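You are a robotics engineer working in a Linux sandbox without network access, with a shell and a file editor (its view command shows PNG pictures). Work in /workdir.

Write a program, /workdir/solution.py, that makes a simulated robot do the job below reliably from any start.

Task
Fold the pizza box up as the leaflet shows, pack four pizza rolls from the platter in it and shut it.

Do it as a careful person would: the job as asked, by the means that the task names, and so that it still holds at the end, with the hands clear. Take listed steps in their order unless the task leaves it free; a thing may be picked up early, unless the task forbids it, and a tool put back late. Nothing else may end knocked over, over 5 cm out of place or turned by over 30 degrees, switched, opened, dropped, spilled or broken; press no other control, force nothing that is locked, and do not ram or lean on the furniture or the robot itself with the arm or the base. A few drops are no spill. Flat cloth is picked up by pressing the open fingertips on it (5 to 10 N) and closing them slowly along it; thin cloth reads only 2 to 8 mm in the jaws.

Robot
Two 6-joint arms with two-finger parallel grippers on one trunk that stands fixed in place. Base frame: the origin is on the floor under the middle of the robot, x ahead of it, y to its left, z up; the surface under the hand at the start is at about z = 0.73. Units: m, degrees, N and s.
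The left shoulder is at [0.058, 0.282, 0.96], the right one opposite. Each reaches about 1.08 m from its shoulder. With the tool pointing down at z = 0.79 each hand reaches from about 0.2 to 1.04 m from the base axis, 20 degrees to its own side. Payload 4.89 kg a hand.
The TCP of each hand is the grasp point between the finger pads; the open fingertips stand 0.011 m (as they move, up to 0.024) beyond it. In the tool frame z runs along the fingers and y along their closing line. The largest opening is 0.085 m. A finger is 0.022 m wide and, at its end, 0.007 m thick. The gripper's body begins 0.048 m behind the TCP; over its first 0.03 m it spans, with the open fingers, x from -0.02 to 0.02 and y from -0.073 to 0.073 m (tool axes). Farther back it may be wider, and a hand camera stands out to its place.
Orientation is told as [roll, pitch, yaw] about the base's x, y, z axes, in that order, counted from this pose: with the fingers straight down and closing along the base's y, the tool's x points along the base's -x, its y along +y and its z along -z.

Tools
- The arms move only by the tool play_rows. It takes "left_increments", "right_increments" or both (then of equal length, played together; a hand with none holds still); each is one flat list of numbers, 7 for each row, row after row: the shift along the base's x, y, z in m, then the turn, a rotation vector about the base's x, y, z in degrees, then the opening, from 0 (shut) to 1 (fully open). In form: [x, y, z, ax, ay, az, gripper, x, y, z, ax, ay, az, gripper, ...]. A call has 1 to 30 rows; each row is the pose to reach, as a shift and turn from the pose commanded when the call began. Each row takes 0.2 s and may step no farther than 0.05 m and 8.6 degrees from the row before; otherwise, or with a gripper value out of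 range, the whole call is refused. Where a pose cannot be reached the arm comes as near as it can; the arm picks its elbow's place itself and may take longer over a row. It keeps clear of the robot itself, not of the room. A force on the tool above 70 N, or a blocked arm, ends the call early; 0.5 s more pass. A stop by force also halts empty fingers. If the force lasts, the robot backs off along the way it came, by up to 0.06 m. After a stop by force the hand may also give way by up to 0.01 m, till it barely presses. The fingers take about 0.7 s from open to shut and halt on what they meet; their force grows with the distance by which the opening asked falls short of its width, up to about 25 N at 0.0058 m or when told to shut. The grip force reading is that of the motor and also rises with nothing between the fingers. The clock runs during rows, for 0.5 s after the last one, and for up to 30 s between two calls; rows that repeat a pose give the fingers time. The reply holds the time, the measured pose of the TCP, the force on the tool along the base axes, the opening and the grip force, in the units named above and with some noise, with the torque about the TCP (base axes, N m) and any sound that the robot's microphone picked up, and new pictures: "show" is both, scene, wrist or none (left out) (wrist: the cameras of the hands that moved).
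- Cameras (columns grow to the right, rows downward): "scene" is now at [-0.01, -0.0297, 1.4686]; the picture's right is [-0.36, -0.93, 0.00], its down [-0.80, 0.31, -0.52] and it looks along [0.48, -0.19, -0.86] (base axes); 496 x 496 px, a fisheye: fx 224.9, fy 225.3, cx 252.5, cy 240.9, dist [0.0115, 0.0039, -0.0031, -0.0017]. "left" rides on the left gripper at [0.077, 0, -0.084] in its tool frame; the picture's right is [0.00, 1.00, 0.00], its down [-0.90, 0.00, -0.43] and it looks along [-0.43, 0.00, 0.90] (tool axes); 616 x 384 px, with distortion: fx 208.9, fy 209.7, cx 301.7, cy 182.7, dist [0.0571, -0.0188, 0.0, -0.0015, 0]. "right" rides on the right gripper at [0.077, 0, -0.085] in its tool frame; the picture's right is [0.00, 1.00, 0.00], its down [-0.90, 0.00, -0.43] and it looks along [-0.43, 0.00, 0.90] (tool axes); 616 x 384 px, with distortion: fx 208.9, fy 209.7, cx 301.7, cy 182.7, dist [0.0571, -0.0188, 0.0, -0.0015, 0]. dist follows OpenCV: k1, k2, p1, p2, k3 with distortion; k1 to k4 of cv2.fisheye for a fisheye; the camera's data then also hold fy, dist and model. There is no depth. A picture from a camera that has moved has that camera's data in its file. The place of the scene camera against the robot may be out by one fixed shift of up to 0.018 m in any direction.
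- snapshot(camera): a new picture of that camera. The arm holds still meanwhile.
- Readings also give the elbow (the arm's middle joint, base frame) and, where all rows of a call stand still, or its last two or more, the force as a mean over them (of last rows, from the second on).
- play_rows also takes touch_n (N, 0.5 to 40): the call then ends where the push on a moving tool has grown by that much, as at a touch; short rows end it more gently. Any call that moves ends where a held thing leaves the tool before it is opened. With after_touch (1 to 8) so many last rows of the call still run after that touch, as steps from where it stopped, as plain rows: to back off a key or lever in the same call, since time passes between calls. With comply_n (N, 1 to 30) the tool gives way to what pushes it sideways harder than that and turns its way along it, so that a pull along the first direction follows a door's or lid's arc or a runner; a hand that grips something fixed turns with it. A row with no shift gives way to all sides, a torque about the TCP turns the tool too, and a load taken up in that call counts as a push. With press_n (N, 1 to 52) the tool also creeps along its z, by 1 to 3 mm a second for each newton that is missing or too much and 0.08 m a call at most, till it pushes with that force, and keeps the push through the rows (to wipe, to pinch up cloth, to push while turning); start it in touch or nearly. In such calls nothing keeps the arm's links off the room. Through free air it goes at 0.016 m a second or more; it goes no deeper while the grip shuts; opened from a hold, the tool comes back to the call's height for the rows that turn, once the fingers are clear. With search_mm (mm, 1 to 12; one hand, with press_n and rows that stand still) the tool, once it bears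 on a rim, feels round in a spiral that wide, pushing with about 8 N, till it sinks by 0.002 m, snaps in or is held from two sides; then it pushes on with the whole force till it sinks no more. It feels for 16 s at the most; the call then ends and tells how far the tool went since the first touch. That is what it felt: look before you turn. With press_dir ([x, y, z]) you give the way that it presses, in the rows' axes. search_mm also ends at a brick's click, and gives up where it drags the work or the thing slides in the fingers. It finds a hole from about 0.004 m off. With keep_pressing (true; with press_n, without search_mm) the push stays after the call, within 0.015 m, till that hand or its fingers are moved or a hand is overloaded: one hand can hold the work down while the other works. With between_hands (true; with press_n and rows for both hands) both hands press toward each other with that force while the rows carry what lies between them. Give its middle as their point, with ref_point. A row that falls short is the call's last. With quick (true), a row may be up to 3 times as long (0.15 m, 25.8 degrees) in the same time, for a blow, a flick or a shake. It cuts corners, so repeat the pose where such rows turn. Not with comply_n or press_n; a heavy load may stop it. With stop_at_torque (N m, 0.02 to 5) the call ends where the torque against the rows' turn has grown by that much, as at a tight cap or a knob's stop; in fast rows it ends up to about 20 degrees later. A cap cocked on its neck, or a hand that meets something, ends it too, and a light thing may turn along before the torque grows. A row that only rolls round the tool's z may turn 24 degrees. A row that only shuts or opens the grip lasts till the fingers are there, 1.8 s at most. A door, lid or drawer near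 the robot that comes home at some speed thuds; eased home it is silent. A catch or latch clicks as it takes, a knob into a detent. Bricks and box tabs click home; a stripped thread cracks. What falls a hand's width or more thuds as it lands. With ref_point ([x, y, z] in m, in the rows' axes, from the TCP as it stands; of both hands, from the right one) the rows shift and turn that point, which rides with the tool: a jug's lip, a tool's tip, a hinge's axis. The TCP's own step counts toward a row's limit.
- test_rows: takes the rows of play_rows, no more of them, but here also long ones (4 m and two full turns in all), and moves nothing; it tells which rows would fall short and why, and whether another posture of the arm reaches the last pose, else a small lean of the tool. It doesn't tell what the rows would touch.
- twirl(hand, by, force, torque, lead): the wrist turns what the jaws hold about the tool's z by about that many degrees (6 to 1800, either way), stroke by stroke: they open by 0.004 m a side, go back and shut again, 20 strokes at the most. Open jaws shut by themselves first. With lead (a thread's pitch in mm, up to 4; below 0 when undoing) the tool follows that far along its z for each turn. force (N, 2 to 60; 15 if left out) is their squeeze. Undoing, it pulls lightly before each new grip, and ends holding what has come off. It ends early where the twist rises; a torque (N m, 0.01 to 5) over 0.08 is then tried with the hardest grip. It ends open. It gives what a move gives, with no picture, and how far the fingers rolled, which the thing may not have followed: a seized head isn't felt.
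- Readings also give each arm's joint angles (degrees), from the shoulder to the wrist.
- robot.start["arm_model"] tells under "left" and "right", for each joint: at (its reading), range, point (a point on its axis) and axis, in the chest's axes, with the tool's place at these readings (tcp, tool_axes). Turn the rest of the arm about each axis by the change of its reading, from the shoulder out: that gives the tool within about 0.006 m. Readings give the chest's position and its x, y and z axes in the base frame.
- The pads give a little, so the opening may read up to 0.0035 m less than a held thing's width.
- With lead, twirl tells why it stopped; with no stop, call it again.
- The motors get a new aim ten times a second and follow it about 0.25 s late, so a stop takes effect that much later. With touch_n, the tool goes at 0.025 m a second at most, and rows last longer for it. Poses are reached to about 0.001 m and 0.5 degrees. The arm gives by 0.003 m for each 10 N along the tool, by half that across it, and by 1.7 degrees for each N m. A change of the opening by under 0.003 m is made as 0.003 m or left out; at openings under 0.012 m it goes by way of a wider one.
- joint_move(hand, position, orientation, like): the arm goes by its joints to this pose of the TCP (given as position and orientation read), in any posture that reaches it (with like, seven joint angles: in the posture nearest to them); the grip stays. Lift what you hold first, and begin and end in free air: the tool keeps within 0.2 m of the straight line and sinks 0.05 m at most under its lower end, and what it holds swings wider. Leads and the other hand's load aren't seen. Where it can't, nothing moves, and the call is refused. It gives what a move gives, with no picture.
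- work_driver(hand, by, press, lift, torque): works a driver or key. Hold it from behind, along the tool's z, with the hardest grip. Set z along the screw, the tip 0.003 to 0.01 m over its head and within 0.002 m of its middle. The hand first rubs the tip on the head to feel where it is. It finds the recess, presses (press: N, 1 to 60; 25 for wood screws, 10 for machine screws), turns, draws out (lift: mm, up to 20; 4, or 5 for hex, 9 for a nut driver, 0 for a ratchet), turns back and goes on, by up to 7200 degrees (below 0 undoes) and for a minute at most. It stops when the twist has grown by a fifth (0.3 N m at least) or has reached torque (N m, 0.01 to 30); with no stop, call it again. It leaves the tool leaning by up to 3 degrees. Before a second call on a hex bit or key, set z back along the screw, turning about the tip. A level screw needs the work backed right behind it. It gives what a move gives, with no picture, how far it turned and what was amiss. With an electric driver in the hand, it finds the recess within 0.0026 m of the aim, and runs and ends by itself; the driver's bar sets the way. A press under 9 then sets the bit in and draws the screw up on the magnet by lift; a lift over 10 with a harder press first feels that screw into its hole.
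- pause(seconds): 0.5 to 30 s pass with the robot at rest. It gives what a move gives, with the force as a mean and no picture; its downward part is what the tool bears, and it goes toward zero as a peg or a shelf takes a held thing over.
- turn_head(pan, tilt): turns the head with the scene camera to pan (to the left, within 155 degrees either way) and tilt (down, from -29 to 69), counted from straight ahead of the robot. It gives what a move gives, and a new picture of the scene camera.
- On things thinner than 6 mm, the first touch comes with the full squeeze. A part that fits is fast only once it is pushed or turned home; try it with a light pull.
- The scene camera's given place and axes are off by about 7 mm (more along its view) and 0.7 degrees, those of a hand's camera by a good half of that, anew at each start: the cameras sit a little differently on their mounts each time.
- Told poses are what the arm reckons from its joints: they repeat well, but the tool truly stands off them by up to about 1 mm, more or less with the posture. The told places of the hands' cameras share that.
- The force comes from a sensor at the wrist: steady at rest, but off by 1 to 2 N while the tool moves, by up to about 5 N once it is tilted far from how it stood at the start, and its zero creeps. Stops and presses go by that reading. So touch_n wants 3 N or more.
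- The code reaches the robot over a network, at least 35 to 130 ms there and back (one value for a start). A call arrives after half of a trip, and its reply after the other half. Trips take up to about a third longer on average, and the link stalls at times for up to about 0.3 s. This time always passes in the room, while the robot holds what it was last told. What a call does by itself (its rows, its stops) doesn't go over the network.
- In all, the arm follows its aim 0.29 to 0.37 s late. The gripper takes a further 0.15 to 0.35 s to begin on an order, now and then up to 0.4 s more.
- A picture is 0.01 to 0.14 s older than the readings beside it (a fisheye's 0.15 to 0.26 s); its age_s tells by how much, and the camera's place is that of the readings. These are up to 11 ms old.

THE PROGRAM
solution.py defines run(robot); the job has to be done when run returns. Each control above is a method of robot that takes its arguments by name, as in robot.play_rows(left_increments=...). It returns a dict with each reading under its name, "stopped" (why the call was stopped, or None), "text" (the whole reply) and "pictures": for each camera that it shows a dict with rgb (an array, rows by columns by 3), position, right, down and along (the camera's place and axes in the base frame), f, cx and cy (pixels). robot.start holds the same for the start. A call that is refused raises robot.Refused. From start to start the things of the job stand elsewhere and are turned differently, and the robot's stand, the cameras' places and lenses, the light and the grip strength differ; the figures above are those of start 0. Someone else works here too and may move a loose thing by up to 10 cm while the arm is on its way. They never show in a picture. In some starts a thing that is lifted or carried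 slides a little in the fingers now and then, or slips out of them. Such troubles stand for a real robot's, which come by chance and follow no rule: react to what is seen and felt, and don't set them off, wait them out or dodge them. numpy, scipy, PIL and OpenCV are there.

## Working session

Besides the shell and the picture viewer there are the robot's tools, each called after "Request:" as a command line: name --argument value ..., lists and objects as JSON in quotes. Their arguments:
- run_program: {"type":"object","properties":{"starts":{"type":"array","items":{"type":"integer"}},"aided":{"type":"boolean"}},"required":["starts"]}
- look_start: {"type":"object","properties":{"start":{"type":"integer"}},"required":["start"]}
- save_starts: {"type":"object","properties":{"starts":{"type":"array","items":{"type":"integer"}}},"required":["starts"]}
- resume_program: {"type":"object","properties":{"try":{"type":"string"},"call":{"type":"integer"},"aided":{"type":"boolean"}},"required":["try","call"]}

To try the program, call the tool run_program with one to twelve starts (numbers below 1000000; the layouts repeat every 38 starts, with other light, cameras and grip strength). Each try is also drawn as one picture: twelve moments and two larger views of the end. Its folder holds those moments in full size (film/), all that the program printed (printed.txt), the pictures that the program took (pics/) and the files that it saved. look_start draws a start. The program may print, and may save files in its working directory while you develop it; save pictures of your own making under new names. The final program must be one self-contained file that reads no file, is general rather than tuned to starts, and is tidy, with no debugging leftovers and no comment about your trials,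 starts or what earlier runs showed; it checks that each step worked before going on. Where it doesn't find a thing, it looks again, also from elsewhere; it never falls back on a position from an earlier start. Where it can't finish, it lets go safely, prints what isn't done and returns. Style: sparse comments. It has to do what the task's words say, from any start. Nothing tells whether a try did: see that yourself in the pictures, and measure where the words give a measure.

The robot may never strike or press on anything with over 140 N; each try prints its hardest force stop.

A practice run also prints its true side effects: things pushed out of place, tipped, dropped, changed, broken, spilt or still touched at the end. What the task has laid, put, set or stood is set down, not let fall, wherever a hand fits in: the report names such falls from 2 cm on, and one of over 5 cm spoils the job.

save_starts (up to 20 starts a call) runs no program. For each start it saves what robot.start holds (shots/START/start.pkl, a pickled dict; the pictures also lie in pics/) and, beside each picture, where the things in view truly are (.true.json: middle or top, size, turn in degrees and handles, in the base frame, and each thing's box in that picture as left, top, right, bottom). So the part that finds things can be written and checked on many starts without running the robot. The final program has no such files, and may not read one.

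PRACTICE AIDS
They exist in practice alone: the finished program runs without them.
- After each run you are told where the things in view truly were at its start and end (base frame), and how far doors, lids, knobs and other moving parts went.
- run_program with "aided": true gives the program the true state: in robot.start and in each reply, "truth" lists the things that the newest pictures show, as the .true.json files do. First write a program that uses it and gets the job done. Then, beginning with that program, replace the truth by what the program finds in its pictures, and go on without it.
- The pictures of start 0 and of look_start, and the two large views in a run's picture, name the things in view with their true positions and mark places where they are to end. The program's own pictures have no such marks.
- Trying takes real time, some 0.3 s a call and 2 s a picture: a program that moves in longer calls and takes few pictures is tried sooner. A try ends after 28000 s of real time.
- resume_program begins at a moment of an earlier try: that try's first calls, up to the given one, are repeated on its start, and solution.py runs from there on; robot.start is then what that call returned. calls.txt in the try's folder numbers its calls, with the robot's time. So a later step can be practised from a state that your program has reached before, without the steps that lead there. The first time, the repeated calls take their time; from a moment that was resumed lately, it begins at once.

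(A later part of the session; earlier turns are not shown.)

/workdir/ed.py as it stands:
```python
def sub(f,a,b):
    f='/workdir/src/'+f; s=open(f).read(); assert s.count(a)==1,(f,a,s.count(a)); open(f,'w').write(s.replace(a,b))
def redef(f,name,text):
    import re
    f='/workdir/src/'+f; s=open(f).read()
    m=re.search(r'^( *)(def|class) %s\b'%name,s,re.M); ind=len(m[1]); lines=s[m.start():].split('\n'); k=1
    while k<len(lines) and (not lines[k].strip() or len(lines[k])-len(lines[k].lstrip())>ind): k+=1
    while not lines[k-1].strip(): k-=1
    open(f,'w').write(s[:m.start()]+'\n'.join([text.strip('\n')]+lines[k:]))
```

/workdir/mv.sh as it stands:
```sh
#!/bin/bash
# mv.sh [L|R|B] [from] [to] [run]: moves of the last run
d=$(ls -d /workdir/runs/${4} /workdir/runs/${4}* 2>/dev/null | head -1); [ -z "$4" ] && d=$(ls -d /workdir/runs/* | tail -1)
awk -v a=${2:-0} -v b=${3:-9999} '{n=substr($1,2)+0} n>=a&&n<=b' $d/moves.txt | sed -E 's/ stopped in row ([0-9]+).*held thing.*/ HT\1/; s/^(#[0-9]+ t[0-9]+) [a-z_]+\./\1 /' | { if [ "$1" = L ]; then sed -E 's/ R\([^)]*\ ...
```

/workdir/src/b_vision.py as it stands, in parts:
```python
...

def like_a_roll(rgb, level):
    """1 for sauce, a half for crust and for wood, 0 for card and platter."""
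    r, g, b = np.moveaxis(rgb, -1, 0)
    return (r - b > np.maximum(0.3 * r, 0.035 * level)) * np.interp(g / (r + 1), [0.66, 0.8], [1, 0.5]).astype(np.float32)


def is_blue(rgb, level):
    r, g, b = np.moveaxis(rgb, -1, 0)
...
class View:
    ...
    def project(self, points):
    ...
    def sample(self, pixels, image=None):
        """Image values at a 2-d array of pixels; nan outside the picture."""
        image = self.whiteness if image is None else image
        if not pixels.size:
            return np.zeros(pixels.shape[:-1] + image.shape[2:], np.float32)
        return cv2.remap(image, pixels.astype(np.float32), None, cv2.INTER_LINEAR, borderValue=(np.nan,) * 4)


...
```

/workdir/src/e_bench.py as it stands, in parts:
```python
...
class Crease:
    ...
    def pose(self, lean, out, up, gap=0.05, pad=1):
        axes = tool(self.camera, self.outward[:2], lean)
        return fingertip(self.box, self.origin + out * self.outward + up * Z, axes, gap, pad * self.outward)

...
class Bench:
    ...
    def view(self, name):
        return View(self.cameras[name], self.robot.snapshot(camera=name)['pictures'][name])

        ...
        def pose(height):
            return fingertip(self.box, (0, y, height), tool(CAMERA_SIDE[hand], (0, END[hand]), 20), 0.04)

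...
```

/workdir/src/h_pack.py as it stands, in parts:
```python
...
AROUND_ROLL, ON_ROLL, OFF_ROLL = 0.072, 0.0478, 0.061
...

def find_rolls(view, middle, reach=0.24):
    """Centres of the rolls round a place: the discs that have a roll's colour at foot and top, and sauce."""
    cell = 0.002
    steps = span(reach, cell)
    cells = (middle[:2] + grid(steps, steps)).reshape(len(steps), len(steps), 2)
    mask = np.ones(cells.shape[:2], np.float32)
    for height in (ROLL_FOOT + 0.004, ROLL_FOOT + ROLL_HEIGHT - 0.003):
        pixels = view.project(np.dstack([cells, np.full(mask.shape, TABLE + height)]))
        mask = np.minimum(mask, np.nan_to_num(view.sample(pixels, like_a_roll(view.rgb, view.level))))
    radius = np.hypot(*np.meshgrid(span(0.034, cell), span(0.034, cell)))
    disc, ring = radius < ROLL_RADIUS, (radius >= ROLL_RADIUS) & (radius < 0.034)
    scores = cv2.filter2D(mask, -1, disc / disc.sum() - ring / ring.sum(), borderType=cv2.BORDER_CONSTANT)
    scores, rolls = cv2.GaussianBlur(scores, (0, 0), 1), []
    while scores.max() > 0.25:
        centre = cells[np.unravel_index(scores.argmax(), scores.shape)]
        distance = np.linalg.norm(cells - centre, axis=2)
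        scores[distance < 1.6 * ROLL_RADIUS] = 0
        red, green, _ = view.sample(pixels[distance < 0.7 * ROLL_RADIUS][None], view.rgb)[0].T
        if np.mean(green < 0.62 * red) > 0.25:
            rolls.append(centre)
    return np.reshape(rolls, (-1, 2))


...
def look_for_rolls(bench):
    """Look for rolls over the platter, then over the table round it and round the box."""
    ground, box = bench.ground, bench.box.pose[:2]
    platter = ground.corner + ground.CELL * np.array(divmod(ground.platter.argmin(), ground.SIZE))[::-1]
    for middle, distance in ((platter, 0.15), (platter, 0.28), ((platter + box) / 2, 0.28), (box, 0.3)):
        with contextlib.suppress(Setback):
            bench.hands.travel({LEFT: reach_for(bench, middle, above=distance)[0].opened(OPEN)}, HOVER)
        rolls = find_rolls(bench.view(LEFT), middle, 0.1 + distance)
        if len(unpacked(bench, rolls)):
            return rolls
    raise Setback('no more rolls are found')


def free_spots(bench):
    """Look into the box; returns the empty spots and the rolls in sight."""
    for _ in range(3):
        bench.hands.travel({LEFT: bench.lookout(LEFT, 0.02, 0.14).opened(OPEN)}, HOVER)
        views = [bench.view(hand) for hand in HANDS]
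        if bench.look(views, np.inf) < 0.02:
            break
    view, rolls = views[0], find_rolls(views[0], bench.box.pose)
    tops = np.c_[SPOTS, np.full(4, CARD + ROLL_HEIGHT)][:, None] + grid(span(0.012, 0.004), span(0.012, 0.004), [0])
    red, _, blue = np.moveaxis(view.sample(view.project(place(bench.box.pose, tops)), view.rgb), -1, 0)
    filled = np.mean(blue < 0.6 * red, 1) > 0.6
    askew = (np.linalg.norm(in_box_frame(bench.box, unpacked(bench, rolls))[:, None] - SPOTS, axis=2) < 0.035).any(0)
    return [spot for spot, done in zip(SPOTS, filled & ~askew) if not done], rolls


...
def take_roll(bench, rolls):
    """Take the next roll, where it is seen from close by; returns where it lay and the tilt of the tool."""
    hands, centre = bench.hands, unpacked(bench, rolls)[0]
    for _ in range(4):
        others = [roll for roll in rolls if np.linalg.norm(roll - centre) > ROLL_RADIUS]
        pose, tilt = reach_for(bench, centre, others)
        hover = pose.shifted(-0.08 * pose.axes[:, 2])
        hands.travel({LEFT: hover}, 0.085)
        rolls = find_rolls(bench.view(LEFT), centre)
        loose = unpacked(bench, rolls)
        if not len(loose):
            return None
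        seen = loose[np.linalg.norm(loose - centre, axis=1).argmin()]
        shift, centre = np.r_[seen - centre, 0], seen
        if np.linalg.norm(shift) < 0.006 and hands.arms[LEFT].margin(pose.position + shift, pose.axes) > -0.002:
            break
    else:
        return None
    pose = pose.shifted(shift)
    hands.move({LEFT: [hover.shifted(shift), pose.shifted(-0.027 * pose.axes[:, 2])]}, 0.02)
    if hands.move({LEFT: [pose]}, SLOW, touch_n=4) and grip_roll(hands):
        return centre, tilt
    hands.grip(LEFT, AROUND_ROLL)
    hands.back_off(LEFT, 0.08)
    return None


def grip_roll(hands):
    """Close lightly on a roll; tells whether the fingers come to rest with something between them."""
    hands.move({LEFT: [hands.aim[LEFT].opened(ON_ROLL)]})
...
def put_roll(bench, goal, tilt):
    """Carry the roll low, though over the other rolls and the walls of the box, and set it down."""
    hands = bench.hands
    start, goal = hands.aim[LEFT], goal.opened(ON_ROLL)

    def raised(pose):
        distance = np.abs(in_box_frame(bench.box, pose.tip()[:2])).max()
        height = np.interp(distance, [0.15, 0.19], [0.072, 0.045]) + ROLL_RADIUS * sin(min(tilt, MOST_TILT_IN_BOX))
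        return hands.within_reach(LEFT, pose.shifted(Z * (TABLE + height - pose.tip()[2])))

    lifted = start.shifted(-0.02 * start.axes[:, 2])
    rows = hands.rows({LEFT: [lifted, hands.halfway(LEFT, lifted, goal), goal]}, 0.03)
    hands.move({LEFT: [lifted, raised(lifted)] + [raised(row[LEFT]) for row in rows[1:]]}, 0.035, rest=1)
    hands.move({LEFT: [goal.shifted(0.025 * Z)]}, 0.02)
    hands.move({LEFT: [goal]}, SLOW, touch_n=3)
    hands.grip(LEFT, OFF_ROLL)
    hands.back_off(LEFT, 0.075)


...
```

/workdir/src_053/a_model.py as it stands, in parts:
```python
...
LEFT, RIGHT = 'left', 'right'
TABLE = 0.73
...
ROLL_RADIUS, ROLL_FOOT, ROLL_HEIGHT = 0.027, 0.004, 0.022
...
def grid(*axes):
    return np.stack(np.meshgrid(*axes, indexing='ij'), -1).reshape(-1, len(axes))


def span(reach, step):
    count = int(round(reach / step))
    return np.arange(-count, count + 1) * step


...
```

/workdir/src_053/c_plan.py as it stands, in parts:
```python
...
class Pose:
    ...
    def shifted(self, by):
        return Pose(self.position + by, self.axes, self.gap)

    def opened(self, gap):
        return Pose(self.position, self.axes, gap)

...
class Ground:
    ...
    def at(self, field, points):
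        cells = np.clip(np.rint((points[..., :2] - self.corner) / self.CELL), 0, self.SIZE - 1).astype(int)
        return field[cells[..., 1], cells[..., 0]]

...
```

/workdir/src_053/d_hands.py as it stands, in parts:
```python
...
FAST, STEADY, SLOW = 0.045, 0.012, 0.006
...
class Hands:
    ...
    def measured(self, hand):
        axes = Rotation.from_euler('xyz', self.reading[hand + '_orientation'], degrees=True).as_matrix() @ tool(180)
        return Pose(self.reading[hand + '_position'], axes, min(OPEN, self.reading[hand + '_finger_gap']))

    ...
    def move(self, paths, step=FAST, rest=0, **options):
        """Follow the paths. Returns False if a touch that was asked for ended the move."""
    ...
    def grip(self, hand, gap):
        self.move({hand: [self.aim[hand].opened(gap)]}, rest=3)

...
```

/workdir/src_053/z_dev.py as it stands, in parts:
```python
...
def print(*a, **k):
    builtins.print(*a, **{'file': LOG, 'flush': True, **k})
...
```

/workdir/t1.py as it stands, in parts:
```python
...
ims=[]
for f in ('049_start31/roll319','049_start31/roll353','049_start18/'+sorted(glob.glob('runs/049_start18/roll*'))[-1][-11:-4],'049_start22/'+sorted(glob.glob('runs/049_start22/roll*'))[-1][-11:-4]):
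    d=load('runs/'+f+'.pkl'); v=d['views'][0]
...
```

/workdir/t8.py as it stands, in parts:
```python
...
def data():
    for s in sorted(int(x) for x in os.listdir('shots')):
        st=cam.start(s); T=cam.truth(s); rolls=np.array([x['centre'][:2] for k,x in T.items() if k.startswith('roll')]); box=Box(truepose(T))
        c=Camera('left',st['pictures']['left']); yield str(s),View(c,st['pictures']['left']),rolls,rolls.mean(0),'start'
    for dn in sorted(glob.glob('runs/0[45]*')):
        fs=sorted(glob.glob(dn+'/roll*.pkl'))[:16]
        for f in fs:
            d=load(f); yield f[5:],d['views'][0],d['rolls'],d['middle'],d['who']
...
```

View /workdir/tmp/a.png

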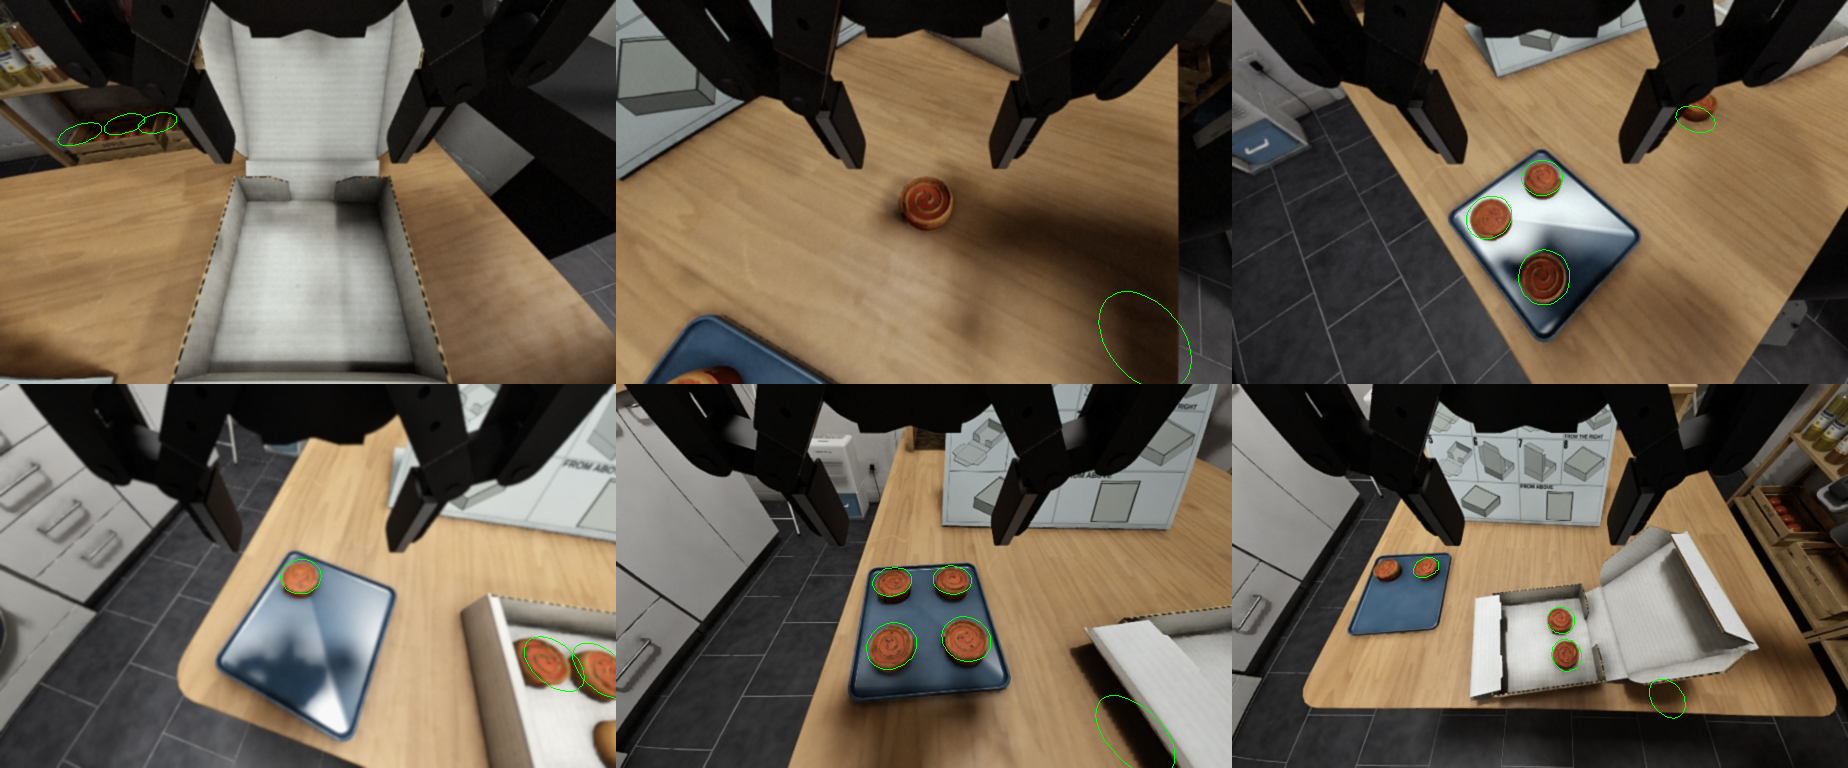

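```bash
cd /workdir && export OMP_NUM_THREADS=1 && grep -n "pack the rolls" -A14 runs/053_start62/log.txt | cut -c1-130; cat > t12.py <<'E'
import dev,t8
from dev import *
import multiprocessing as mp
cv2.setNumThreads(1)
D=[x for x in t8.data() if x[4]!='start' and not x[0].startswith(('049_start5','049_start22','049_start18'))]
def fr(view,middle,reach,lo,hi,base,thr,sauce):
    cell=.002; steps=span(reach,cell); cells=(middle[:2]+grid(steps,steps)).reshape(len(steps),len(steps),2)
    r,g,b=np.moveaxis(view.rgb,-1,0); red=(g/(r+1)-.17*r/view.level).astype(np.float32)
    if base: like=((r-b>np.maximum(.3*r,.035*view.level))*np.interp(red,[lo,hi],[1,base])).astype(np.float32)
    else: like=((r-b>np.maximum(.5*r,.035*view.level))*(red<.59)).astype(np.float32)
    mask=np.ones(cells.shape[:2],np.float32)
    for height in (ROLL_FOOT+.004,ROLL_FOOT+ROLL_HEIGHT-.003):
        pixels=view.project(np.dstack([cells,np.full(mask.shape,TABLE+height)])); mask=np.minimum(mask,np.nan_to_num(view.sample(pixels,like)))
    radius=np.hypot(*np.meshgrid(span(.034,cell),span(.034,cell))); disc,ring=radius<ROLL_RADIUS,(radius>=ROLL_RADIUS)&(radius<.034)
    scores=cv2.filter2D(mask,-1,disc/disc.sum()-ring/ring.sum(),borderType=cv2.BORDER_CONSTANT); scores,rolls=cv2.GaussianBlur(scores,(0,0),1),[]
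    while scores.max()>thr:
        sc=scores.max(); centre=cells[np.unravel_index(scores.argmax(),scores.shape)]; distance=np.linalg.norm(cells-centre,axis=2); scores[distance<1.6*ROLL_RADIUS]=0
        P=pixels[distance<.7*ROLL_RADIUS][None]
        if sauce: ok=np.mean((view.sample(P,red)<sauce)&(view.sample(P,like)>.9))>.4
        else: R,G,_=view.sample(P,view.rgb)[0].T; ok=np.mean(G<.62*R)>.25
        if ok: rolls.append(centre)
    return np.reshape(rolls,(-1,2))
def test(a):
    out=[]
    for tint in ((1,1,1),(.95,1.02,1.03),(1.05,.98,.97)):
        n=false=0; es=[]; wood=0
        for name,v,rolls,mid,who in D:
            rgb=v.rgb; v.rgb=rgb*np.float32(tint); got=fr(v,mid,.24,*a); v.rgb=rgb
            for g in got:
                e=np.linalg.norm(rolls-g,axis=1).min()
                if e<.012: n+=1; es.append(e); wood+=name[-21:]in('3_start62/roll288.pkl','3_start62/roll290.pkl') or 0
                elif g[1]>-.21 or e<.25: false+=1
        out.append('n%d f%d w%d e%.1f'%(n,false,wood,np.mean(es)*1e3))
    return a,out
for r in mp.Pool(2).map(test,[(0,0,0,.45,0),(.55,.63,.5,.28,.52),(.55,.63,.35,.33,.52),(.53,.61,.4,.3,.5),(.55,.65,.3,.35,.54),(.5,.6,.4,.3,.52)]): print(*r)
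E
python3 t12.py
```

```text
48:[14] #252 t497 pack the rolls [  0.449   0.124 184.596]
49-  #255 t502 slide_by_side 202/214 err 0.9 -0.4 0.1 FL=101/93 0.2s
50-  #262 t514 slide_by_side 210/225 err 0.8 0.1 0.3 FL=100/93 0.2s
51-  #265 t517 free_spots 264/278 err 1.2 -1.2 0.2 FL=100/93 0.2s
52-  #265 t517 free_spots
53-  #267 t522 look_for_rolls (214 -577)e2 (188 -497)e1 (125 -606)e2 (102 -525)e2
54-  #269 t524 take_roll (127 -606)e2 (190 -497)e1 (214 -575)e3
55-  #284 t547 free_spots 268/283 err 0.8 -1.0 0.1 FL=99/93 0.2s
56-  #284 t547 free_spots
57-  #286 t552 look_for_rolls (216 -577)e2 (126 -606)e2 (103 -525)e2 (124 -328)e10
58-  #288 t554 take_roll (121 -322)e5
59-  #290 t556 take_roll (119 -323)e3
60-  #305 t578 free_spots 259/275 err 1.0 -1.4 0.1 FL=99/93 0.2s
61-  #305 t578 free_spots
62-  #307 t583 look_for_rolls (215 -577)e2 (126 -606)e2 (103 -525)e2
(0, 0, 0, 0.45, 0) ['n377 f0 w2 e2.0', 'n341 f0 w2 e1.9', 'n376 f4 w1 e2.1']
(0.55, 0.63, 0.5, 0.28, 0.52) ['n383 f5 w2 e2.0', 'n378 f1 w2 e2.1', 'n384 f6 w0 e2.0']
(0.55, 0.63, 0.35, 0.33, 0.52) ['n383 f3 w2 e2.0', 'n378 f1 w2 e2.1', 'n384 f5 w0 e2.0']
(0.53, 0.61, 0.4, 0.3, 0.5) ['n382 f2 w2 e2.0', 'n373 f1 w2 e2.1', 'n384 f5 w1 e2.0']
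(0.55, 0.65, 0.3, 0.35, 0.54) ['n383 f2 w2 e2.0', 'n379 f1 w2 e2.1', 'n383 f5 w0 e2.0']
(0.5, 0.6, 0.4, 0.3, 0.52) ['n382 f1 w2 e2.0', 'n376 f1 w2 e2.1', 'n386 f5 w2 e2.0']
```

```bash
cd /workdir && ./mv.sh L 269 345 053_start62 | cut -c1-150; cat runs/053_start62/printed.txt | tail -12 | cut -c1-400; ls runs/053_start62 | grep -v pkl
```

```text
#270 t525 take_roll L(189.8 -496.2 40.5) F(-0.1 0.9 0.5) g72.4 f0.0
#271 t527 take_roll L(189.3 -496.8 13.5) F(0.6 0.4 0.2) g72.4 f0.1
#272 t529 grip_roll L(189.3 -496.8 8.4) F(-0.2 0.7 1.9) g49.6 f2.3
#273 t530 wait L(189.3 -496.8 8.1) F(-0.1 0.3 3.1) g49.0 f2.4
#274 t531 wait L(189.3 -496.8 8.1) F(-0.1 0.7 2.7) g49.0 f2.9
#275 t532 wait L(189.3 -496.8 8.1) F(0.1 0.2 3.5) g49.0 f2.5
#276 t535 put_roll L(94.9 -269.5 44.4) F(0.0 0.3 0.1) g47.9 f0.1 HT11
#277 t538 put_roll L(-32.9 35.7 72.5) F(0.1 0.3 0.1) g47.9 f0.1
#278 t539 put_roll L(-32.7 35.7 32.3) F(0.5 0.4 0.8) g47.9 f0.1
#279 t541 put_roll L(-33.2 35.6 6.9) F(-0.2 0.3 0.3) g47.9 f0.1
#280 t543 grip L(-33.2 35.6 9.8) F(-0.2 0.0 0.1) g61.2 f0.1
#281 t545 back_off L(-33.3 35.8 85.5) F(-0.3 0.4 -0.1) g61.2 f0.1
#282 t547 travel L(0.4 18.4 150.2) F(-0.2 0.4 0.7) g85.3 f0.0
#285 t552 travel L(170.3 -553.9 168.3) F(-0.2 -0.0 0.2) g85.3 f0.1
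#287 t554 travel L(124.0 -327.2 94.0) F(0.3 0.3 0.2) g72.1 f0.1
#289 t556 travel L(121.8 -322.7 94.3) F(0.1 0.1 -0.1) g72.1 f0.1
#291 t558 take_roll L(118.2 -323.1 40.7) F(-0.2 -0.1 0.6) g72.1 f0.0
#292 t560 take_roll L(118.3 -323.0 13.8) F(0.2 0.5 0.7) g72.1 f0.0
#293 t561 grip_roll L(118.3 -323.0 8.7) F(0.7 0.7 2.0) g49.3 f2.3
#294 t562 wait L(118.3 -323.0 8.7) F(0.6 0.5 2.4) g49.3 f2.2
#295 t563 wait L(118.3 -323.0 8.7) F(0.3 0.5 2.0) g49.3 f2.1
#296 t564 wait L(118.3 -323.0 8.7) F(0.4 0.5 2.0) g49.3 f2.3
#297 t567 put_roll L(42.8 -145.1 70.9) F(0.1 -0.3 0.5) g47.9 f0.1 HT10
#298 t569 put_roll L(-33.1 36.1 71.9) F(0.6 0.5 0.1) g47.9 f0.0
#299 t570 put_roll L(-33.0 35.9 32.4) F(0.1 0.5 0.7) g47.9 f0.0
#300 t572 put_roll L(-33.1 35.8 7.5) F(-0.1 0.3 0.8) g47.9 f0.0
#301 t574 grip L(-33.1 35.8 10.0) F(-0.1 0.3 1.1) g61.2 f0.1
#302 t576 back_off L(-32.7 35.6 84.8) F(-0.2 0.4 -0.4) g61.2 f0.0
#303 t578 travel L(0.3 18.5 150.2) F(0.3 0.5 0.1) g85.3 f0.0
#306 t583 travel L(169.7 -553.1 168.1) F(-0.1 0.6 0.1) g85.3 f0.1
#308 t584 travel L(215.4 -576.8 93.9) F(-0.2 -0.3 0.0) g72.1 f0.0
#310 t586 take_roll L(215.3 -576.6 41.2) F(-0.5 -0.1 0.7) g72.1 f0.2
#311 t588 take_roll L(215.3 -576.9 14.2) F(0.3 0.4 0.4) g72.1 f0.0
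#312 t589 grip_roll L(215.3 -576.8 9.1) F(0.0 0.3 1.7) g49.3 f2.0
#313 t590 wait L(215.3 -576.8 9.1) F(-0.0 0.4 1.7) g49.3 f1.7
#314 t592 wait L(215.3 -576.8 9.1) F(0.1 0.8 2.0) g49.3 f2.1
#315 t593 wait L(215.3 -576.8 9.1) F(0.3 0.1 2.0) g49.3 f2.0
#316 t599 put_roll L(-33.7 36.0 72.3) F(0.7 -0.1 -0.3) g49.0 f1.8
#317 t600 put_roll L(-33.0 35.9 32.5) F(-0.0 0.5 0.4) g49.0 f1.7
#318 t602 put_roll L(-33.7 35.7 12.3) F(0.0 0.0 -0.2) g49.3 f2.0 stopped in row 5 (left hand): the force on the tool changed by as much as was asked; 
#319 t604 grip L(-33.6 35.6 14.8) F(0.1 -0.2 0.1) g60.9 f0.0
#320 t605 back_off L(-33.6 35.9 90.3) F(0.4 0.2 0.2) g60.9 f0.0
#321 t608 travel L(0.3 17.6 150.6) F(0.3 1.0 -0.1) g84.7 f0.0
#324 t612 travel L(170.0 -553.0 168.1) F(-0.0 0.1 0.0) g84.7 f0.0
#326 t615 travel L(102.0 -525.3 93.8) F(0.7 0.1 0.2) g72.1 f0.0
#328 t616 take_roll L(102.7 -524.9 41.0) F(-0.2 0.0 0.7) g72.1 f0.0
#329 t618 take_roll L(102.5 -525.2 13.9) F(-0.2 0.4 0.4) g72.1 f0.2
#330 t620 grip_roll L(102.6 -525.2 8.7) F(0.2 0.3 2.0) g49.3 f2.1
#331 t621 wait L(102.6 -525.2 8.7) F(-0.1 0.3 2.5) g49.3 f2.5
#332 t622 wait L(102.6 -525.2 8.7) F(0.3 0.1 2.2) g49.3 f1.7
#333 t623 wait L(102.6 -525.2 8.7) F(-0.1 -0.2 2.3) g49.3 f1.9
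#334 t628 put_roll L(33.5 36.6 72.1) F(0.1 -0.6 -0.3) g49.0 f2.1
#335 t629 put_roll L(33.2 36.5 32.2) F(0.5 0.5 0.7) g49.0 f1.8
#336 t631 put_roll L(33.1 36.6 7.6) F(0.1 0.2 0.9) g49.0 f1.9
#337 t633 grip L(33.1 36.6 10.2) F(-0.2 0.7 0.7) g61.5 f0.1
#338 t634 back_off L(33.6 36.4 84.7) F(-0.3 0.4 -0.2) g61.5 f0.1
#339 t637 travel L(0.1 17.4 149.5) F(0.9 1.0 0.5) g85.3 f0.0
#342 t641 travel L(169.6 -553.4 169.0) F(0.3 0.4 0.6) g85.3 f0.0
#344 t644 travel L(126.8 -604.9 93.0) F(0.5 0.0 0.5) g72.4 f0.1
ALL DONE
calls.txt
film
film.png
log.txt
moves.txt
pics
printed.txt
solution.py
```

```bash
cd /workdir && python3 - <<'E'
from ed import *
redef('b_vision.py','like_a_roll','''
def like_a_roll(rgb, level):
    """1 for sauce, less for crust and for wood, 0 for card and platter."""
    r, g, b = np.moveaxis(rgb, -1, 0)
    redness = np.interp(g / (r + 1) - 0.17 * r / level, [0.5, 0.6], [1, 0.4])
    return np.float32(redness * (r - b > np.maximum(0.3 * r, 0.035 * level)))
''')
redef('h_pack.py','find_rolls','''
def find_rolls(view, middle, ground, reach=0.24):
    """Centres of the rolls round a place: the discs that have a roll's colour at foot and top, and sauce."""
    cell = 0.002
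    steps = span(reach, cell)
    cells = (middle[:2] + grid(steps, steps)).reshape(len(steps), len(steps), 2)
    likeness, heights = like_a_roll(view.rgb, view.level), (ROLL_FOOT + 0.004, ROLL_FOOT + ROLL_HEIGHT - 0.003)
    foot, top = (np.nan_to_num(view.sample(view.project(np.insert(cells, 2, TABLE + height, 2)), likeness))
                 for height in heights)
    radius = np.hypot(*np.meshgrid(span(0.034, cell), span(0.034, cell)))
    disc, ring = radius < ROLL_RADIUS, (radius >= ROLL_RADIUS) & (radius < 0.034)
    kernel = disc / disc.sum() - ring / ring.sum()
    scores = cv2.filter2D(np.minimum(foot, top), -1, kernel, borderType=cv2.BORDER_CONSTANT)
    scores, rolls = cv2.GaussianBlur(scores, (0, 0), 1) * (ground.at(ground.table, cells) > 0), []
    while scores.max() > 0.3:
        centre = cells[np.unravel_index(scores.argmax(), scores.shape)]
        distance = np.linalg.norm(cells - centre, axis=2)
        scores[distance < 1.6 * ROLL_RADIUS] = 0
        if np.mean(top[distance < 0.7 * ROLL_RADIUS] > 0.9) > 0.4:
            rolls.append(centre)
    return np.reshape(rolls, (-1, 2))
''')
sub('h_pack.py',"find_rolls(bench.view(LEFT), middle, 0.1 + distance)","find_rolls(bench.view(LEFT), middle, ground, 0.1 + distance)")
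sub('h_pack.py',"find_rolls(views[0], bench.box.pose)","find_rolls(views[0], bench.box.pose, bench.ground)")
sub('h_pack.py',"find_rolls(bench.view(LEFT), centre)","find_rolls(bench.view(LEFT), centre, bench.ground)")
sub('h_pack.py',"""    if hands.move({LEFT: [pose]}, SLOW, touch_n=4) and grip_roll(hands):
        return centre, tilt
""","""    hands.move({LEFT: [pose]}, SLOW, touch_n=4)
    short = np.linalg.norm(hands.aim[LEFT].position - pose.position)
    if 0.001 < short < 0.009:
        # a fingertip has come down on the platter's rim, and gets past it closer to the roll
        hands.grip(LEFT, OFF_ROLL)
        hands.move({LEFT: [pose.opened(OFF_ROLL)]}, SLOW, touch_n=4)
    if short < 0.009 and grip_roll(hands):
        return centre, tilt
""")
sub('h_pack.py',"""    hands.move({LEFT: [goal.shifted(0.025 * Z)]}, 0.02)
""","""    if hands.measured(LEFT).gap < ON_ROLL + 0.0005 and hands.reading[LEFT + '_finger_force'] < 0.3:
        return print('a roll has slipped out of the fingers')
    hands.move({LEFT: [goal.shifted(0.025 * Z)]}, 0.02)
""")
E
grep -h "put_roll" runs/053_*/moves.txt runs/052*/moves.txt | grep -E "L\([^)]* (7[0-9]|8[0-9]|4[0-9]|5[0-9])\.[0-9]\)" | grep -oE "g[0-9.]+ f[-0-9.]+" | sort | uniq -c | sort -k3 | head -50 | tr '\n' ';'; echo; cat runs/053_start45/log.txt | cut -c1-220 | tail -22; cat dry.py | head -90
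```

```text
      1 g47.9 f0.0;      1 g60.8 f0.0;      2 g61.1 f0.0;      2 g61.6 f0.0;      2 g61.7 f0.0;      3 g48.3 f0.0;      3 g61.2 f0.0;      3 g61.5 f0.0;      1 g60.9 f0.1;      1 g61.1 f0.1;      1 g61.5 f0.1;      1 g61.6 f0.1;      2 g60.7 f0.1;      3 g47.9 f0.1;      3 g61.2 f0.1;      1 g48.8 f0.5;      1 g48.3 f1.2;      1 g49.3 f1.4;      1 g48.8 f1.7;      1 g48.9 f1.8;      2 g49.0 f1.8;      1 g48.3 f1.9;      1 g48.3 f2.0;      1 g48.8 f2.1;      1 g49.0 f2.1;      1 g48.6 f2.2;      1 g48.3 f2.3;      1 g48.8 f2.3;      1 g48.9 f2.3;      1 g49.3 f2.3;      1 g49.2 f2.5;      1 g48.9 f2.6;      1 g49.2 f2.6;      1 g47.6 f2.8;      1 g48.5 f2.8;      1 g49.2 f3.0;      1 g46.9 f3.3;      1 g46.4 f3.5;      1 g46.4 f4.0;      1 g46.5 f4.2;      1 g46.7 f4.5;
  #37 t50 hold 302/303 err -0.6 0.5 -0.2 0.1s
  #41 t53 hold 189/198 err -0.5 0.2 -0.2 0.1s
  #54 t86 inspect 147/157 err -0.3 0.3 -0.3 LBE=-12/-12 LFE=-14/-12 LS=87/86 0.6s
[2] #54 t86 raise the right side [  0.654  -0.058 146.814]
   #55 travel.travel right hand out of reach, approached as far as the arm can: row 5 (row 5: the arm would meet the other arm; sho
raise the right side: a hand cannot reach its place
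  #63 t101 look_again 379/390 err -0.3 -0.4 -0.3 0.4s
  #66 t103 hold 278/285 err -0.5 0.5 -0.4 RS=0/0 0.4s
  #70 t107 hold 174/176 err -1.1 0.3 -0.5 RS=0/0 0.3s
   #71 travel.travel right hand out of reach, approached as far as the arm can: row 8 (row 8: the arm would meet the other arm; sho
raise the right side: a hand cannot reach its place
  #79 t124 look_again 372/381 err -0.2 -0.1 -0.2 0.2s
  #82 t126 hold 281/285 err -0.5 0.3 -0.2 RS=0/0 0.5s
  #86 t130 hold 172/173 err -0.9 0.4 -0.3 RS=0/0 0.4s
   #87 travel.travel right hand out of reach, approached as far as the arm can: row 8 (row 8: the arm would meet the other arm; sho
raise the right side: a hand cannot reach its place
  #95 t147 look_again 363/372 err -0.2 -0.1 -0.1 0.3s
  #98 t150 hold 283/286 err -0.6 0.2 -0.2 RS=0/0 0.3s
  #102 t153 hold 171/173 err -0.9 -0.1 -0.3 RS=0/0 0.3s
   #103 travel.travel right hand out of reach, approached as far as the arm can: row 8 (row 8: the arm would meet the other arm; sho
raise the right side: a hand cannot reach its place
Not done: raise the right side
# dry.py starts...: kinematic dry run of all steps; prints rows with little margin and the least arm-arm distance
import glob, sys, pickle, traceback, numpy as np, cam
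src=''.join(open(f).read() for f in sorted(glob.glob('/workdir/src/[a-y]_*.py'))).replace('raise Setback(','WARN(')
def WARN(*a): pass
exec(compile(src,'src','exec'))
from dev import truepose
np.set_printoptions(precision=3,suppress=True,linewidth=200)
def links(arm,p,axes):
    along=axes[:,2]; c=p-arm.hand*along-arm.base; r=max(np.hypot(*c[:2]),abs(arm.offset)); h=np.arctan2(c[1],c[0])+np.arcsin(arm.offset/r)
    ahead=np.array([np.cos(h),np.sin(h),0]); n=np.cross(Z,ahead); link=unit(np.cross(along,n)); w2=c-arm.wrist*link; s=-np.sign(arm.offset)
    w1=w2-s*n*.127; u,v=w2@ahead,w2[2]; d=min(np.hypot(u,v),.8169); a=np.arctan2(v,u)+np.arccos((.425**2+d*d-.392**2)/(2*.425*d))
    e=.425*(np.cos(a)*ahead+np.sin(a)*Z)
    P=[x+arm.base for x in (s*n*.138,e+s*n*.138,e+s*n*.007,w1,w2,c,c+along*.1,c+along*.19,c+along*(arm.hand+.015))]
    caps=[(P[0],P[1],.055,'upper'),(P[2],P[3],.042,'fore'),(P[3],P[4],.042,'w1'),(P[4],P[5],.042,'w2'),(P[5],P[6],.042,'w3'),(P[6],P[7],.04,'body'),(P[7],P[8],.012,'fing')]
    caps.append((p+axes@[.03,0,-.11],p+axes@[.08,0,-.09],.02,'cam'))
    return caps
T9=np.linspace(0,1,9)[:,None]
def apart(A,B):
    pa=np.array([a+(b-a)*T9 for a,b,_,_ in A]); pb=np.array([a+(b-a)*T9 for a,b,_,_ in B])
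    d=np.linalg.norm(pa[:,None,:,None]-pb[None,:,None],axis=-1).min((2,3))-np.array([x[2] for x in A])[:,None]-[x[2] for x in B]
    i,j=np.unravel_index(d.argmin(),d.shape); return d[i,j],A[i][3]+'-'+B[j][3]
class Fake:
    def __init__(s,n):
        s.start=cam.start(n); s.r=dict(s.start,stopped=None,text='',left_finger_force=2); s.rows=[]; s.step=0; s.t=0
        s.p={h:(np.array(s.start[h+'_position']),tool(180)) for h in HANDS}
    def pause(s,seconds): s.t+=seconds; return s.r
    def play_rows(s,**k):
        s.r=dict(s.r); p0=dict(s.p); who='.'.join([f.name for f in traceback.extract_stack() if f.name not in('move','play_rows','<module>','dry','<dictcomp>')][-3:])
        inc={h:np.reshape(k[h+'_increments'],(-1,7)) for h in HANDS if h+'_increments' in k}
        for i in range(len(next(iter(inc.values())))):
            for h,a in inc.items():
                s.p[h]=p0[h][0]+a[i,:3],Rotation.from_rotvec(a[i,3:6],degrees=True).as_matrix()@p0[h][1]
                s.r[h+'_position']=s.p[h][0].tolist(); s.r[h+'_orientation']=Rotation.from_matrix(s.p[h][1]@tool(180).T).as_euler('xyz',degrees=True).tolist()
                s.r[h+'_finger_gap']=a[i,6]*OPEN+.002
            s.rows.append((s.step,who,list(inc),dict(s.p))); s.t+=.2
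        s.t+=.6
        return s.r
def dry(n,verbose=True):
    global find_rolls,fit,agreement,put_roll,take_roll
    R=Fake(n); b=Bench(R); T=cam.truth(n); st=R.start; tp=truepose(T); b.box=Box(tp)
    for k,p in st['pictures'].items(): b.cameras[k].balance(p,b.box)
    V={k:View(b.cameras[k],p) for k,p in st['pictures'].items()}
    b.box=fit([V['left'],V['right']],b.box,mounts=[V['left'].mount,V['right'].mount]); b.ground=Ground(V.values(),b.box)
    rolls=[np.array(t['centre'][:2]) for t in T.values() if t['name']=='pizza roll']; rolls=[r for i,r in enumerate(rolls) if all(np.linalg.norm(r-q)>.02 for q in rolls[:i])]
    b.look=lambda *a,**k:0; b.view=lambda *a:None
    keep=find_rolls,fit,agreement,put_roll,take_roll,globals()['track'],globals()['Ground']
    find_rolls=lambda v,m,reach=.24:np.reshape([r for r in rolls if np.abs(r-m[:2]).max()<reach],(-1,2)); fit=lambda v,box,**k:box; agreement=lambda *a:(1,1)
    globals()['track']=lambda v,box,*a:box; globals()['Ground']=lambda *a:b.ground
    def put_roll(bench,goal,tilt):
        a=bench.hands.aim[LEFT].tip()[:2]; i=np.argmin([np.linalg.norm(r-a) for r in rolls]); keep[3](bench,goal,tilt); rolls[i]=rolls[i]+goal.tip()[:2]-a
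    def fs(bench):
        bench.hands.travel({LEFT: bench.lookout(LEFT, 0.02, 0.14).opened(OPEN)}, HOVER); r=find_rolls(0,bench.box.pose)
        on=(np.linalg.norm(in_box_frame(bench.box,r)[:,None]-SPOTS,axis=2)<.014).any(0); return [s for s,o in zip(SPOTS,on) if not o],r
    globals()['free_spots']=fs
    pl=[]
    for R.step,(title,stage,f,*a) in enumerate(STEPS):
        if stage:
            slide_to_workplace(b,stage)
            if not pl or b.box.distance(pl[-1][1])>.001: pl.append((R.step,b.box.pose,stage.awkwardness(b.box.pose[None],b.ground,b.hands.arms)[0]**.5*1000))
        f(b,*a); b.unsure.clear()
    R.step=17; b.withdraw()
    find_rolls,fit,agreement,put_roll,take_roll,globals()['track'],globals()['Ground']=keep
    bad={}; near={}; leaf={}; L=T.get('pizza box leaflet')
    for step,who,moving,p in R.rows:
        C={h:links(b.hands.arms[h],*p[h]) for h in HANDS}
        for h in moving:
            m=float(b.hands.arms[h].margin(*p[h]))
            if m<min(0.003,bad.get((step,who,h),(9,))[0]):
                st_,roll=b.hands.arms[h].posture(*p[h]); kind='far' if st_>.79 else 'roll' if abs(roll)>165 else 'near'
                bad[step,who,h]=m,kind,np.int32(1000*np.r_[in_box_frame(Box([q for i,q,c in pl if i<=max(step,1)][-1]),p[h][0][:2]),p[h][0][2]-TABLE])
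            if L:
                for a_,b_,r,nm in C[h][1:]:
                    q=(a_+(b_-a_)*T9-L['centre'])@turn(Z,L['yaw']); q[:,2]+=L['centre'][2]-TABLE
                    d=np.linalg.norm(np.c_[np.maximum(0,abs(q[:,0])-.21),np.maximum(0,(abs(q[:,1])-.0965*(1-np.clip(q[:,2]/.265,0,1)))*.94),np.maximum(0,q[:,2]-.265)],axis=1).min()-r
                    if d<leaf.get(step,(.02,))[0]: leaf[step]=d,h[0]+nm
        d=apart(C[LEFT],C[RIGHT])
        if d[0]<near.get(step,(NEAR,))[0]: near[step]=*d,who.split('.')[-1]
    print(n,*['%d:(%.2f %.2f %.0f)c%.0f'%(i,*q[:2],q[2]%360,c) for i,q,c in pl],'t%.0f'%R.t,len(rolls),'| arms',*['%d:%.0f %s %s'%(k,v[0]*1000,*v[1:]) for k,v in near.items()],'| leaf',*['%d:%.0f %s'%(k,v[0]*1000,v[1]) for k,v in leaf.items()])
    if verbose:
        for k,v in bad.items(): print('    ',*k,'%.0f'%(v[0]*1000),*v[1:])
    return R,b
import os
NEAR=float(os.environ.get('NEAR',.015))
if __name__=='__main__':
    for n in map(int,sys.argv[1:]): dry(n)grep: runs/052*/moves.txt: No such file or directory
```

```bash
cd /workdir && grep -E "put_roll" runs/053_*/moves.txt | grep -E "g4[0-9.]+ f0\.[0-5]|held thing" | sed -E 's/ R\([^)]*\) F\([^)]*\) g[0-9.]+//; s/runs.053_//; s/stopped in row ([0-9]+).*held.*/HT\1/' | cut -c1-150; echo; sed -n '/^#55 /,/^#56 /p' runs/053_start45/moves.txt | cut -c1-330; grep -E "^#71 " runs/053_start45/moves.txt | cut -c1-330; head -20 runs/053_start45/log.txt | cut -c1-150; cat t5.py
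```

```text
start42/moves.txt:#249 t502 pack_rolls.put_roll L(33.3 36.2 78.7) F(-0.8 -1.3 0.4) g48.8 f0.5
start62/moves.txt:#276 t535 pack_rolls.put_roll L(94.9 -269.5 44.4) F(0.0 0.3 0.1) g47.9 f0.1 HT11
start62/moves.txt:#277 t538 pack_rolls.put_roll L(-32.9 35.7 72.5) F(0.1 0.3 0.1) g47.9 f0.1
start62/moves.txt:#278 t539 pack_rolls.put_roll L(-32.7 35.7 32.3) F(0.5 0.4 0.8) g47.9 f0.1
start62/moves.txt:#279 t541 pack_rolls.put_roll L(-33.2 35.6 6.9) F(-0.2 0.3 0.3) g47.9 f0.1
start62/moves.txt:#297 t567 pack_rolls.put_roll L(42.8 -145.1 70.9) F(0.1 -0.3 0.5) g47.9 f0.1 HT10
start62/moves.txt:#298 t569 pack_rolls.put_roll L(-33.1 36.1 71.9) F(0.6 0.5 0.1) g47.9 f0.0
start62/moves.txt:#299 t570 pack_rolls.put_roll L(-33.0 35.9 32.4) F(0.1 0.5 0.7) g47.9 f0.0
start62/moves.txt:#300 t572 pack_rolls.put_roll L(-33.1 35.8 7.5) F(-0.1 0.3 0.8) g47.9 f0.0
start69/moves.txt:#492 t882 pack_rolls.put_roll L(-120.6 -225.5 44.4) F(-1.2 2.3 0.9) g48.3 f0.0
start69/moves.txt:#493 t883 pack_rolls.put_roll L(-120.6 -225.8 35.6) F(-0.5 2.0 1.5) g48.3 f0.0
start69/moves.txt:#494 t885 pack_rolls.put_roll L(-120.6 -225.6 10.7) F(-1.2 1.7 1.8) g48.3 f0.2
start69/moves.txt:#511 t919 pack_rolls.put_roll L(-120.7 -226.3 45.6) F(-2.2 1.9 0.7) g48.3 f0.0
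start69/moves.txt:#512 t920 pack_rolls.put_roll L(-120.9 -225.3 35.8) F(-1.8 2.1 1.7) g48.3 f0.1
start69/moves.txt:#530 t954 pack_rolls.put_roll L(-121.3 -225.8 45.1) F(-1.1 1.9 0.2) g48.3 f0.0
start69/moves.txt:#531 t955 pack_rolls.put_roll L(-121.5 -225.9 35.8) F(-1.4 2.7 1.0) g48.3 f0.0
start69/moves.txt:#532 t957 pack_rolls.put_roll L(-121.2 -225.9 11.3) F(-1.4 2.1 1.2) g48.3 f0.2

#55 t88 travel.travel L(-1.9 -34.8 6.1) F(5.7 0.5 40.2) g42.9 f9.4 R(113.4 3.5 120.0) F(-0.7 0.0 0.3) g49.9 right hand out of reach, approached as far as the arm can: row 5 (row 5: the arm would meet the other arm; sho
#56 t90 withdraw.grip L(-2.0 -34.8 6.0) F(6.2 0.9 40.5) g42.9 f10.2 R(113.6 3.4 123.1) F(-0.5 -0.2 0.6) g62.1
#71 t111 travel.travel L(-0.8 -35.1 6.0) F(4.9 3.7 38.5) g43.5 f8.1 R(118.0 1.9 113.8) F(-0.7 -0.8 -0.4) g49.6 right hand out of reach, approached as far as the arm can: row 8 (row 8: the arm would meet the other arm; sho
[0] #0 t0 place the blank 
  #4 t7 survey 476/563 err 2.4 4.7 -0.3 BAD 0.2s
  #7 t11 slide_blank 180/197 err 2.2 -2.5 -0.9 0.6s
  #13 t22 slide_blank 195/199 err 3.5 0.5 -0.3 0.4s
  #16 t26 slide_blank 175/193 err 2.3 -2.4 -0.9 0.2s
  #22 t36 slide_blank 154/171 err 4.2 -2.8 -0.2 BAD 0.1s
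[1] #34 t46 raise the left side [  0.654  -0.058 146.901]
  #37 t50 hold 302/303 err -0.6 0.5 -0.2 0.1s
  #41 t53 hold 189/198 err -0.5 0.2 -0.2 0.1s
  #54 t86 inspect 147/157 err -0.3 0.3 -0.3 LBE=-12/-12 LFE=-14/-12 LS=87/86 0.6s
[2] #54 t86 raise the right side [  0.654  -0.058 146.814]
   #55 travel.travel right hand out of reach, approached as far as the arm can: row 5 (row 5: the arm would meet the other arm; sho
raise the right side: a hand cannot reach its place
  #63 t101 look_again 379/390 err -0.3 -0.4 -0.3 0.4s
  #66 t103 hold 278/285 err -0.5 0.5 -0.4 RS=0/0 0.4s
  #70 t107 hold 174/176 err -1.1 0.3 -0.5 RS=0/0 0.3s
   #71 travel.travel right hand out of reach, approached as far as the arm can: row 8 (row 8: the arm would meet the other arm; sho
raise the right side: a hand cannot reach its place
  #79 t124 look_again 372/381 err -0.2 -0.1 -0.2 0.2s
  #82 t126 hold 281/285 err -0.5 0.3 -0.2 RS=0/0 0.5s
import dry; from dry import *
R,b=dry(0,False); B=turn(Z,b.box.pose[2]); o=place(b.box.pose,[0,0,0])
rows=[(s,w,{h:(B.T@(p[h][0]-o),B.T@p[h][1]) for h in HANDS}) for s,w,m,p in R.rows if s not in(0,14,17)]
# rows that matter for arm-arm distance at a few extreme poses
def dist(pose,rows):
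    Bq=turn(Z,pose[2]); return np.array([apart(*[links(b.hands.arms[h],place(pose,p[h][0]),Bq@p[h][1]) for h in HANDS])[0] for s,w,p in rows])
keep=set()
for pose in ((.6,-.2,188),(.57,.2,140),(.6,-.1,150),(.47,.1,180),(.5,-.1,170),(.65,0,140)):
    d=dist(pose,rows[::2]); S=np.array([r[0] for r in rows[::2]])
    for s in set(S):
        i=np.where(S==s,d,9).argmin()
        if d[i]<.04: keep.add(2*i)
K=[rows[i] for i in sorted(keep)]; print(len(K))
P={h:np.array([p[h][0] for s,w,p in rows]) for h in HANDS}; A={h:np.array([p[h][1] for s,w,p in rows]) for h in HANDS}
low={h:P[h][:,2]<.1 for h in HANDS}
for x in (.45,.5,.55,.6,.65):
    print('x',x,'      ',*['%7d'%a for a in range(136,201,8)])
    for y in np.arange(-.2,.21,.05):
        print('  y %.2f    '%y,*['%3d/%3d'%(max(-99,1000*dist((x,y,a),K).min()),max(-99,1000*min(b.hands.arms[h].margin(place((x,y,a),P[h]),turn(Z,a)@A[h])[low[h]|(np.array([r[0] for r in rows])==15)].min() for h in HANDS))) for a in range(136,201,8)])
```

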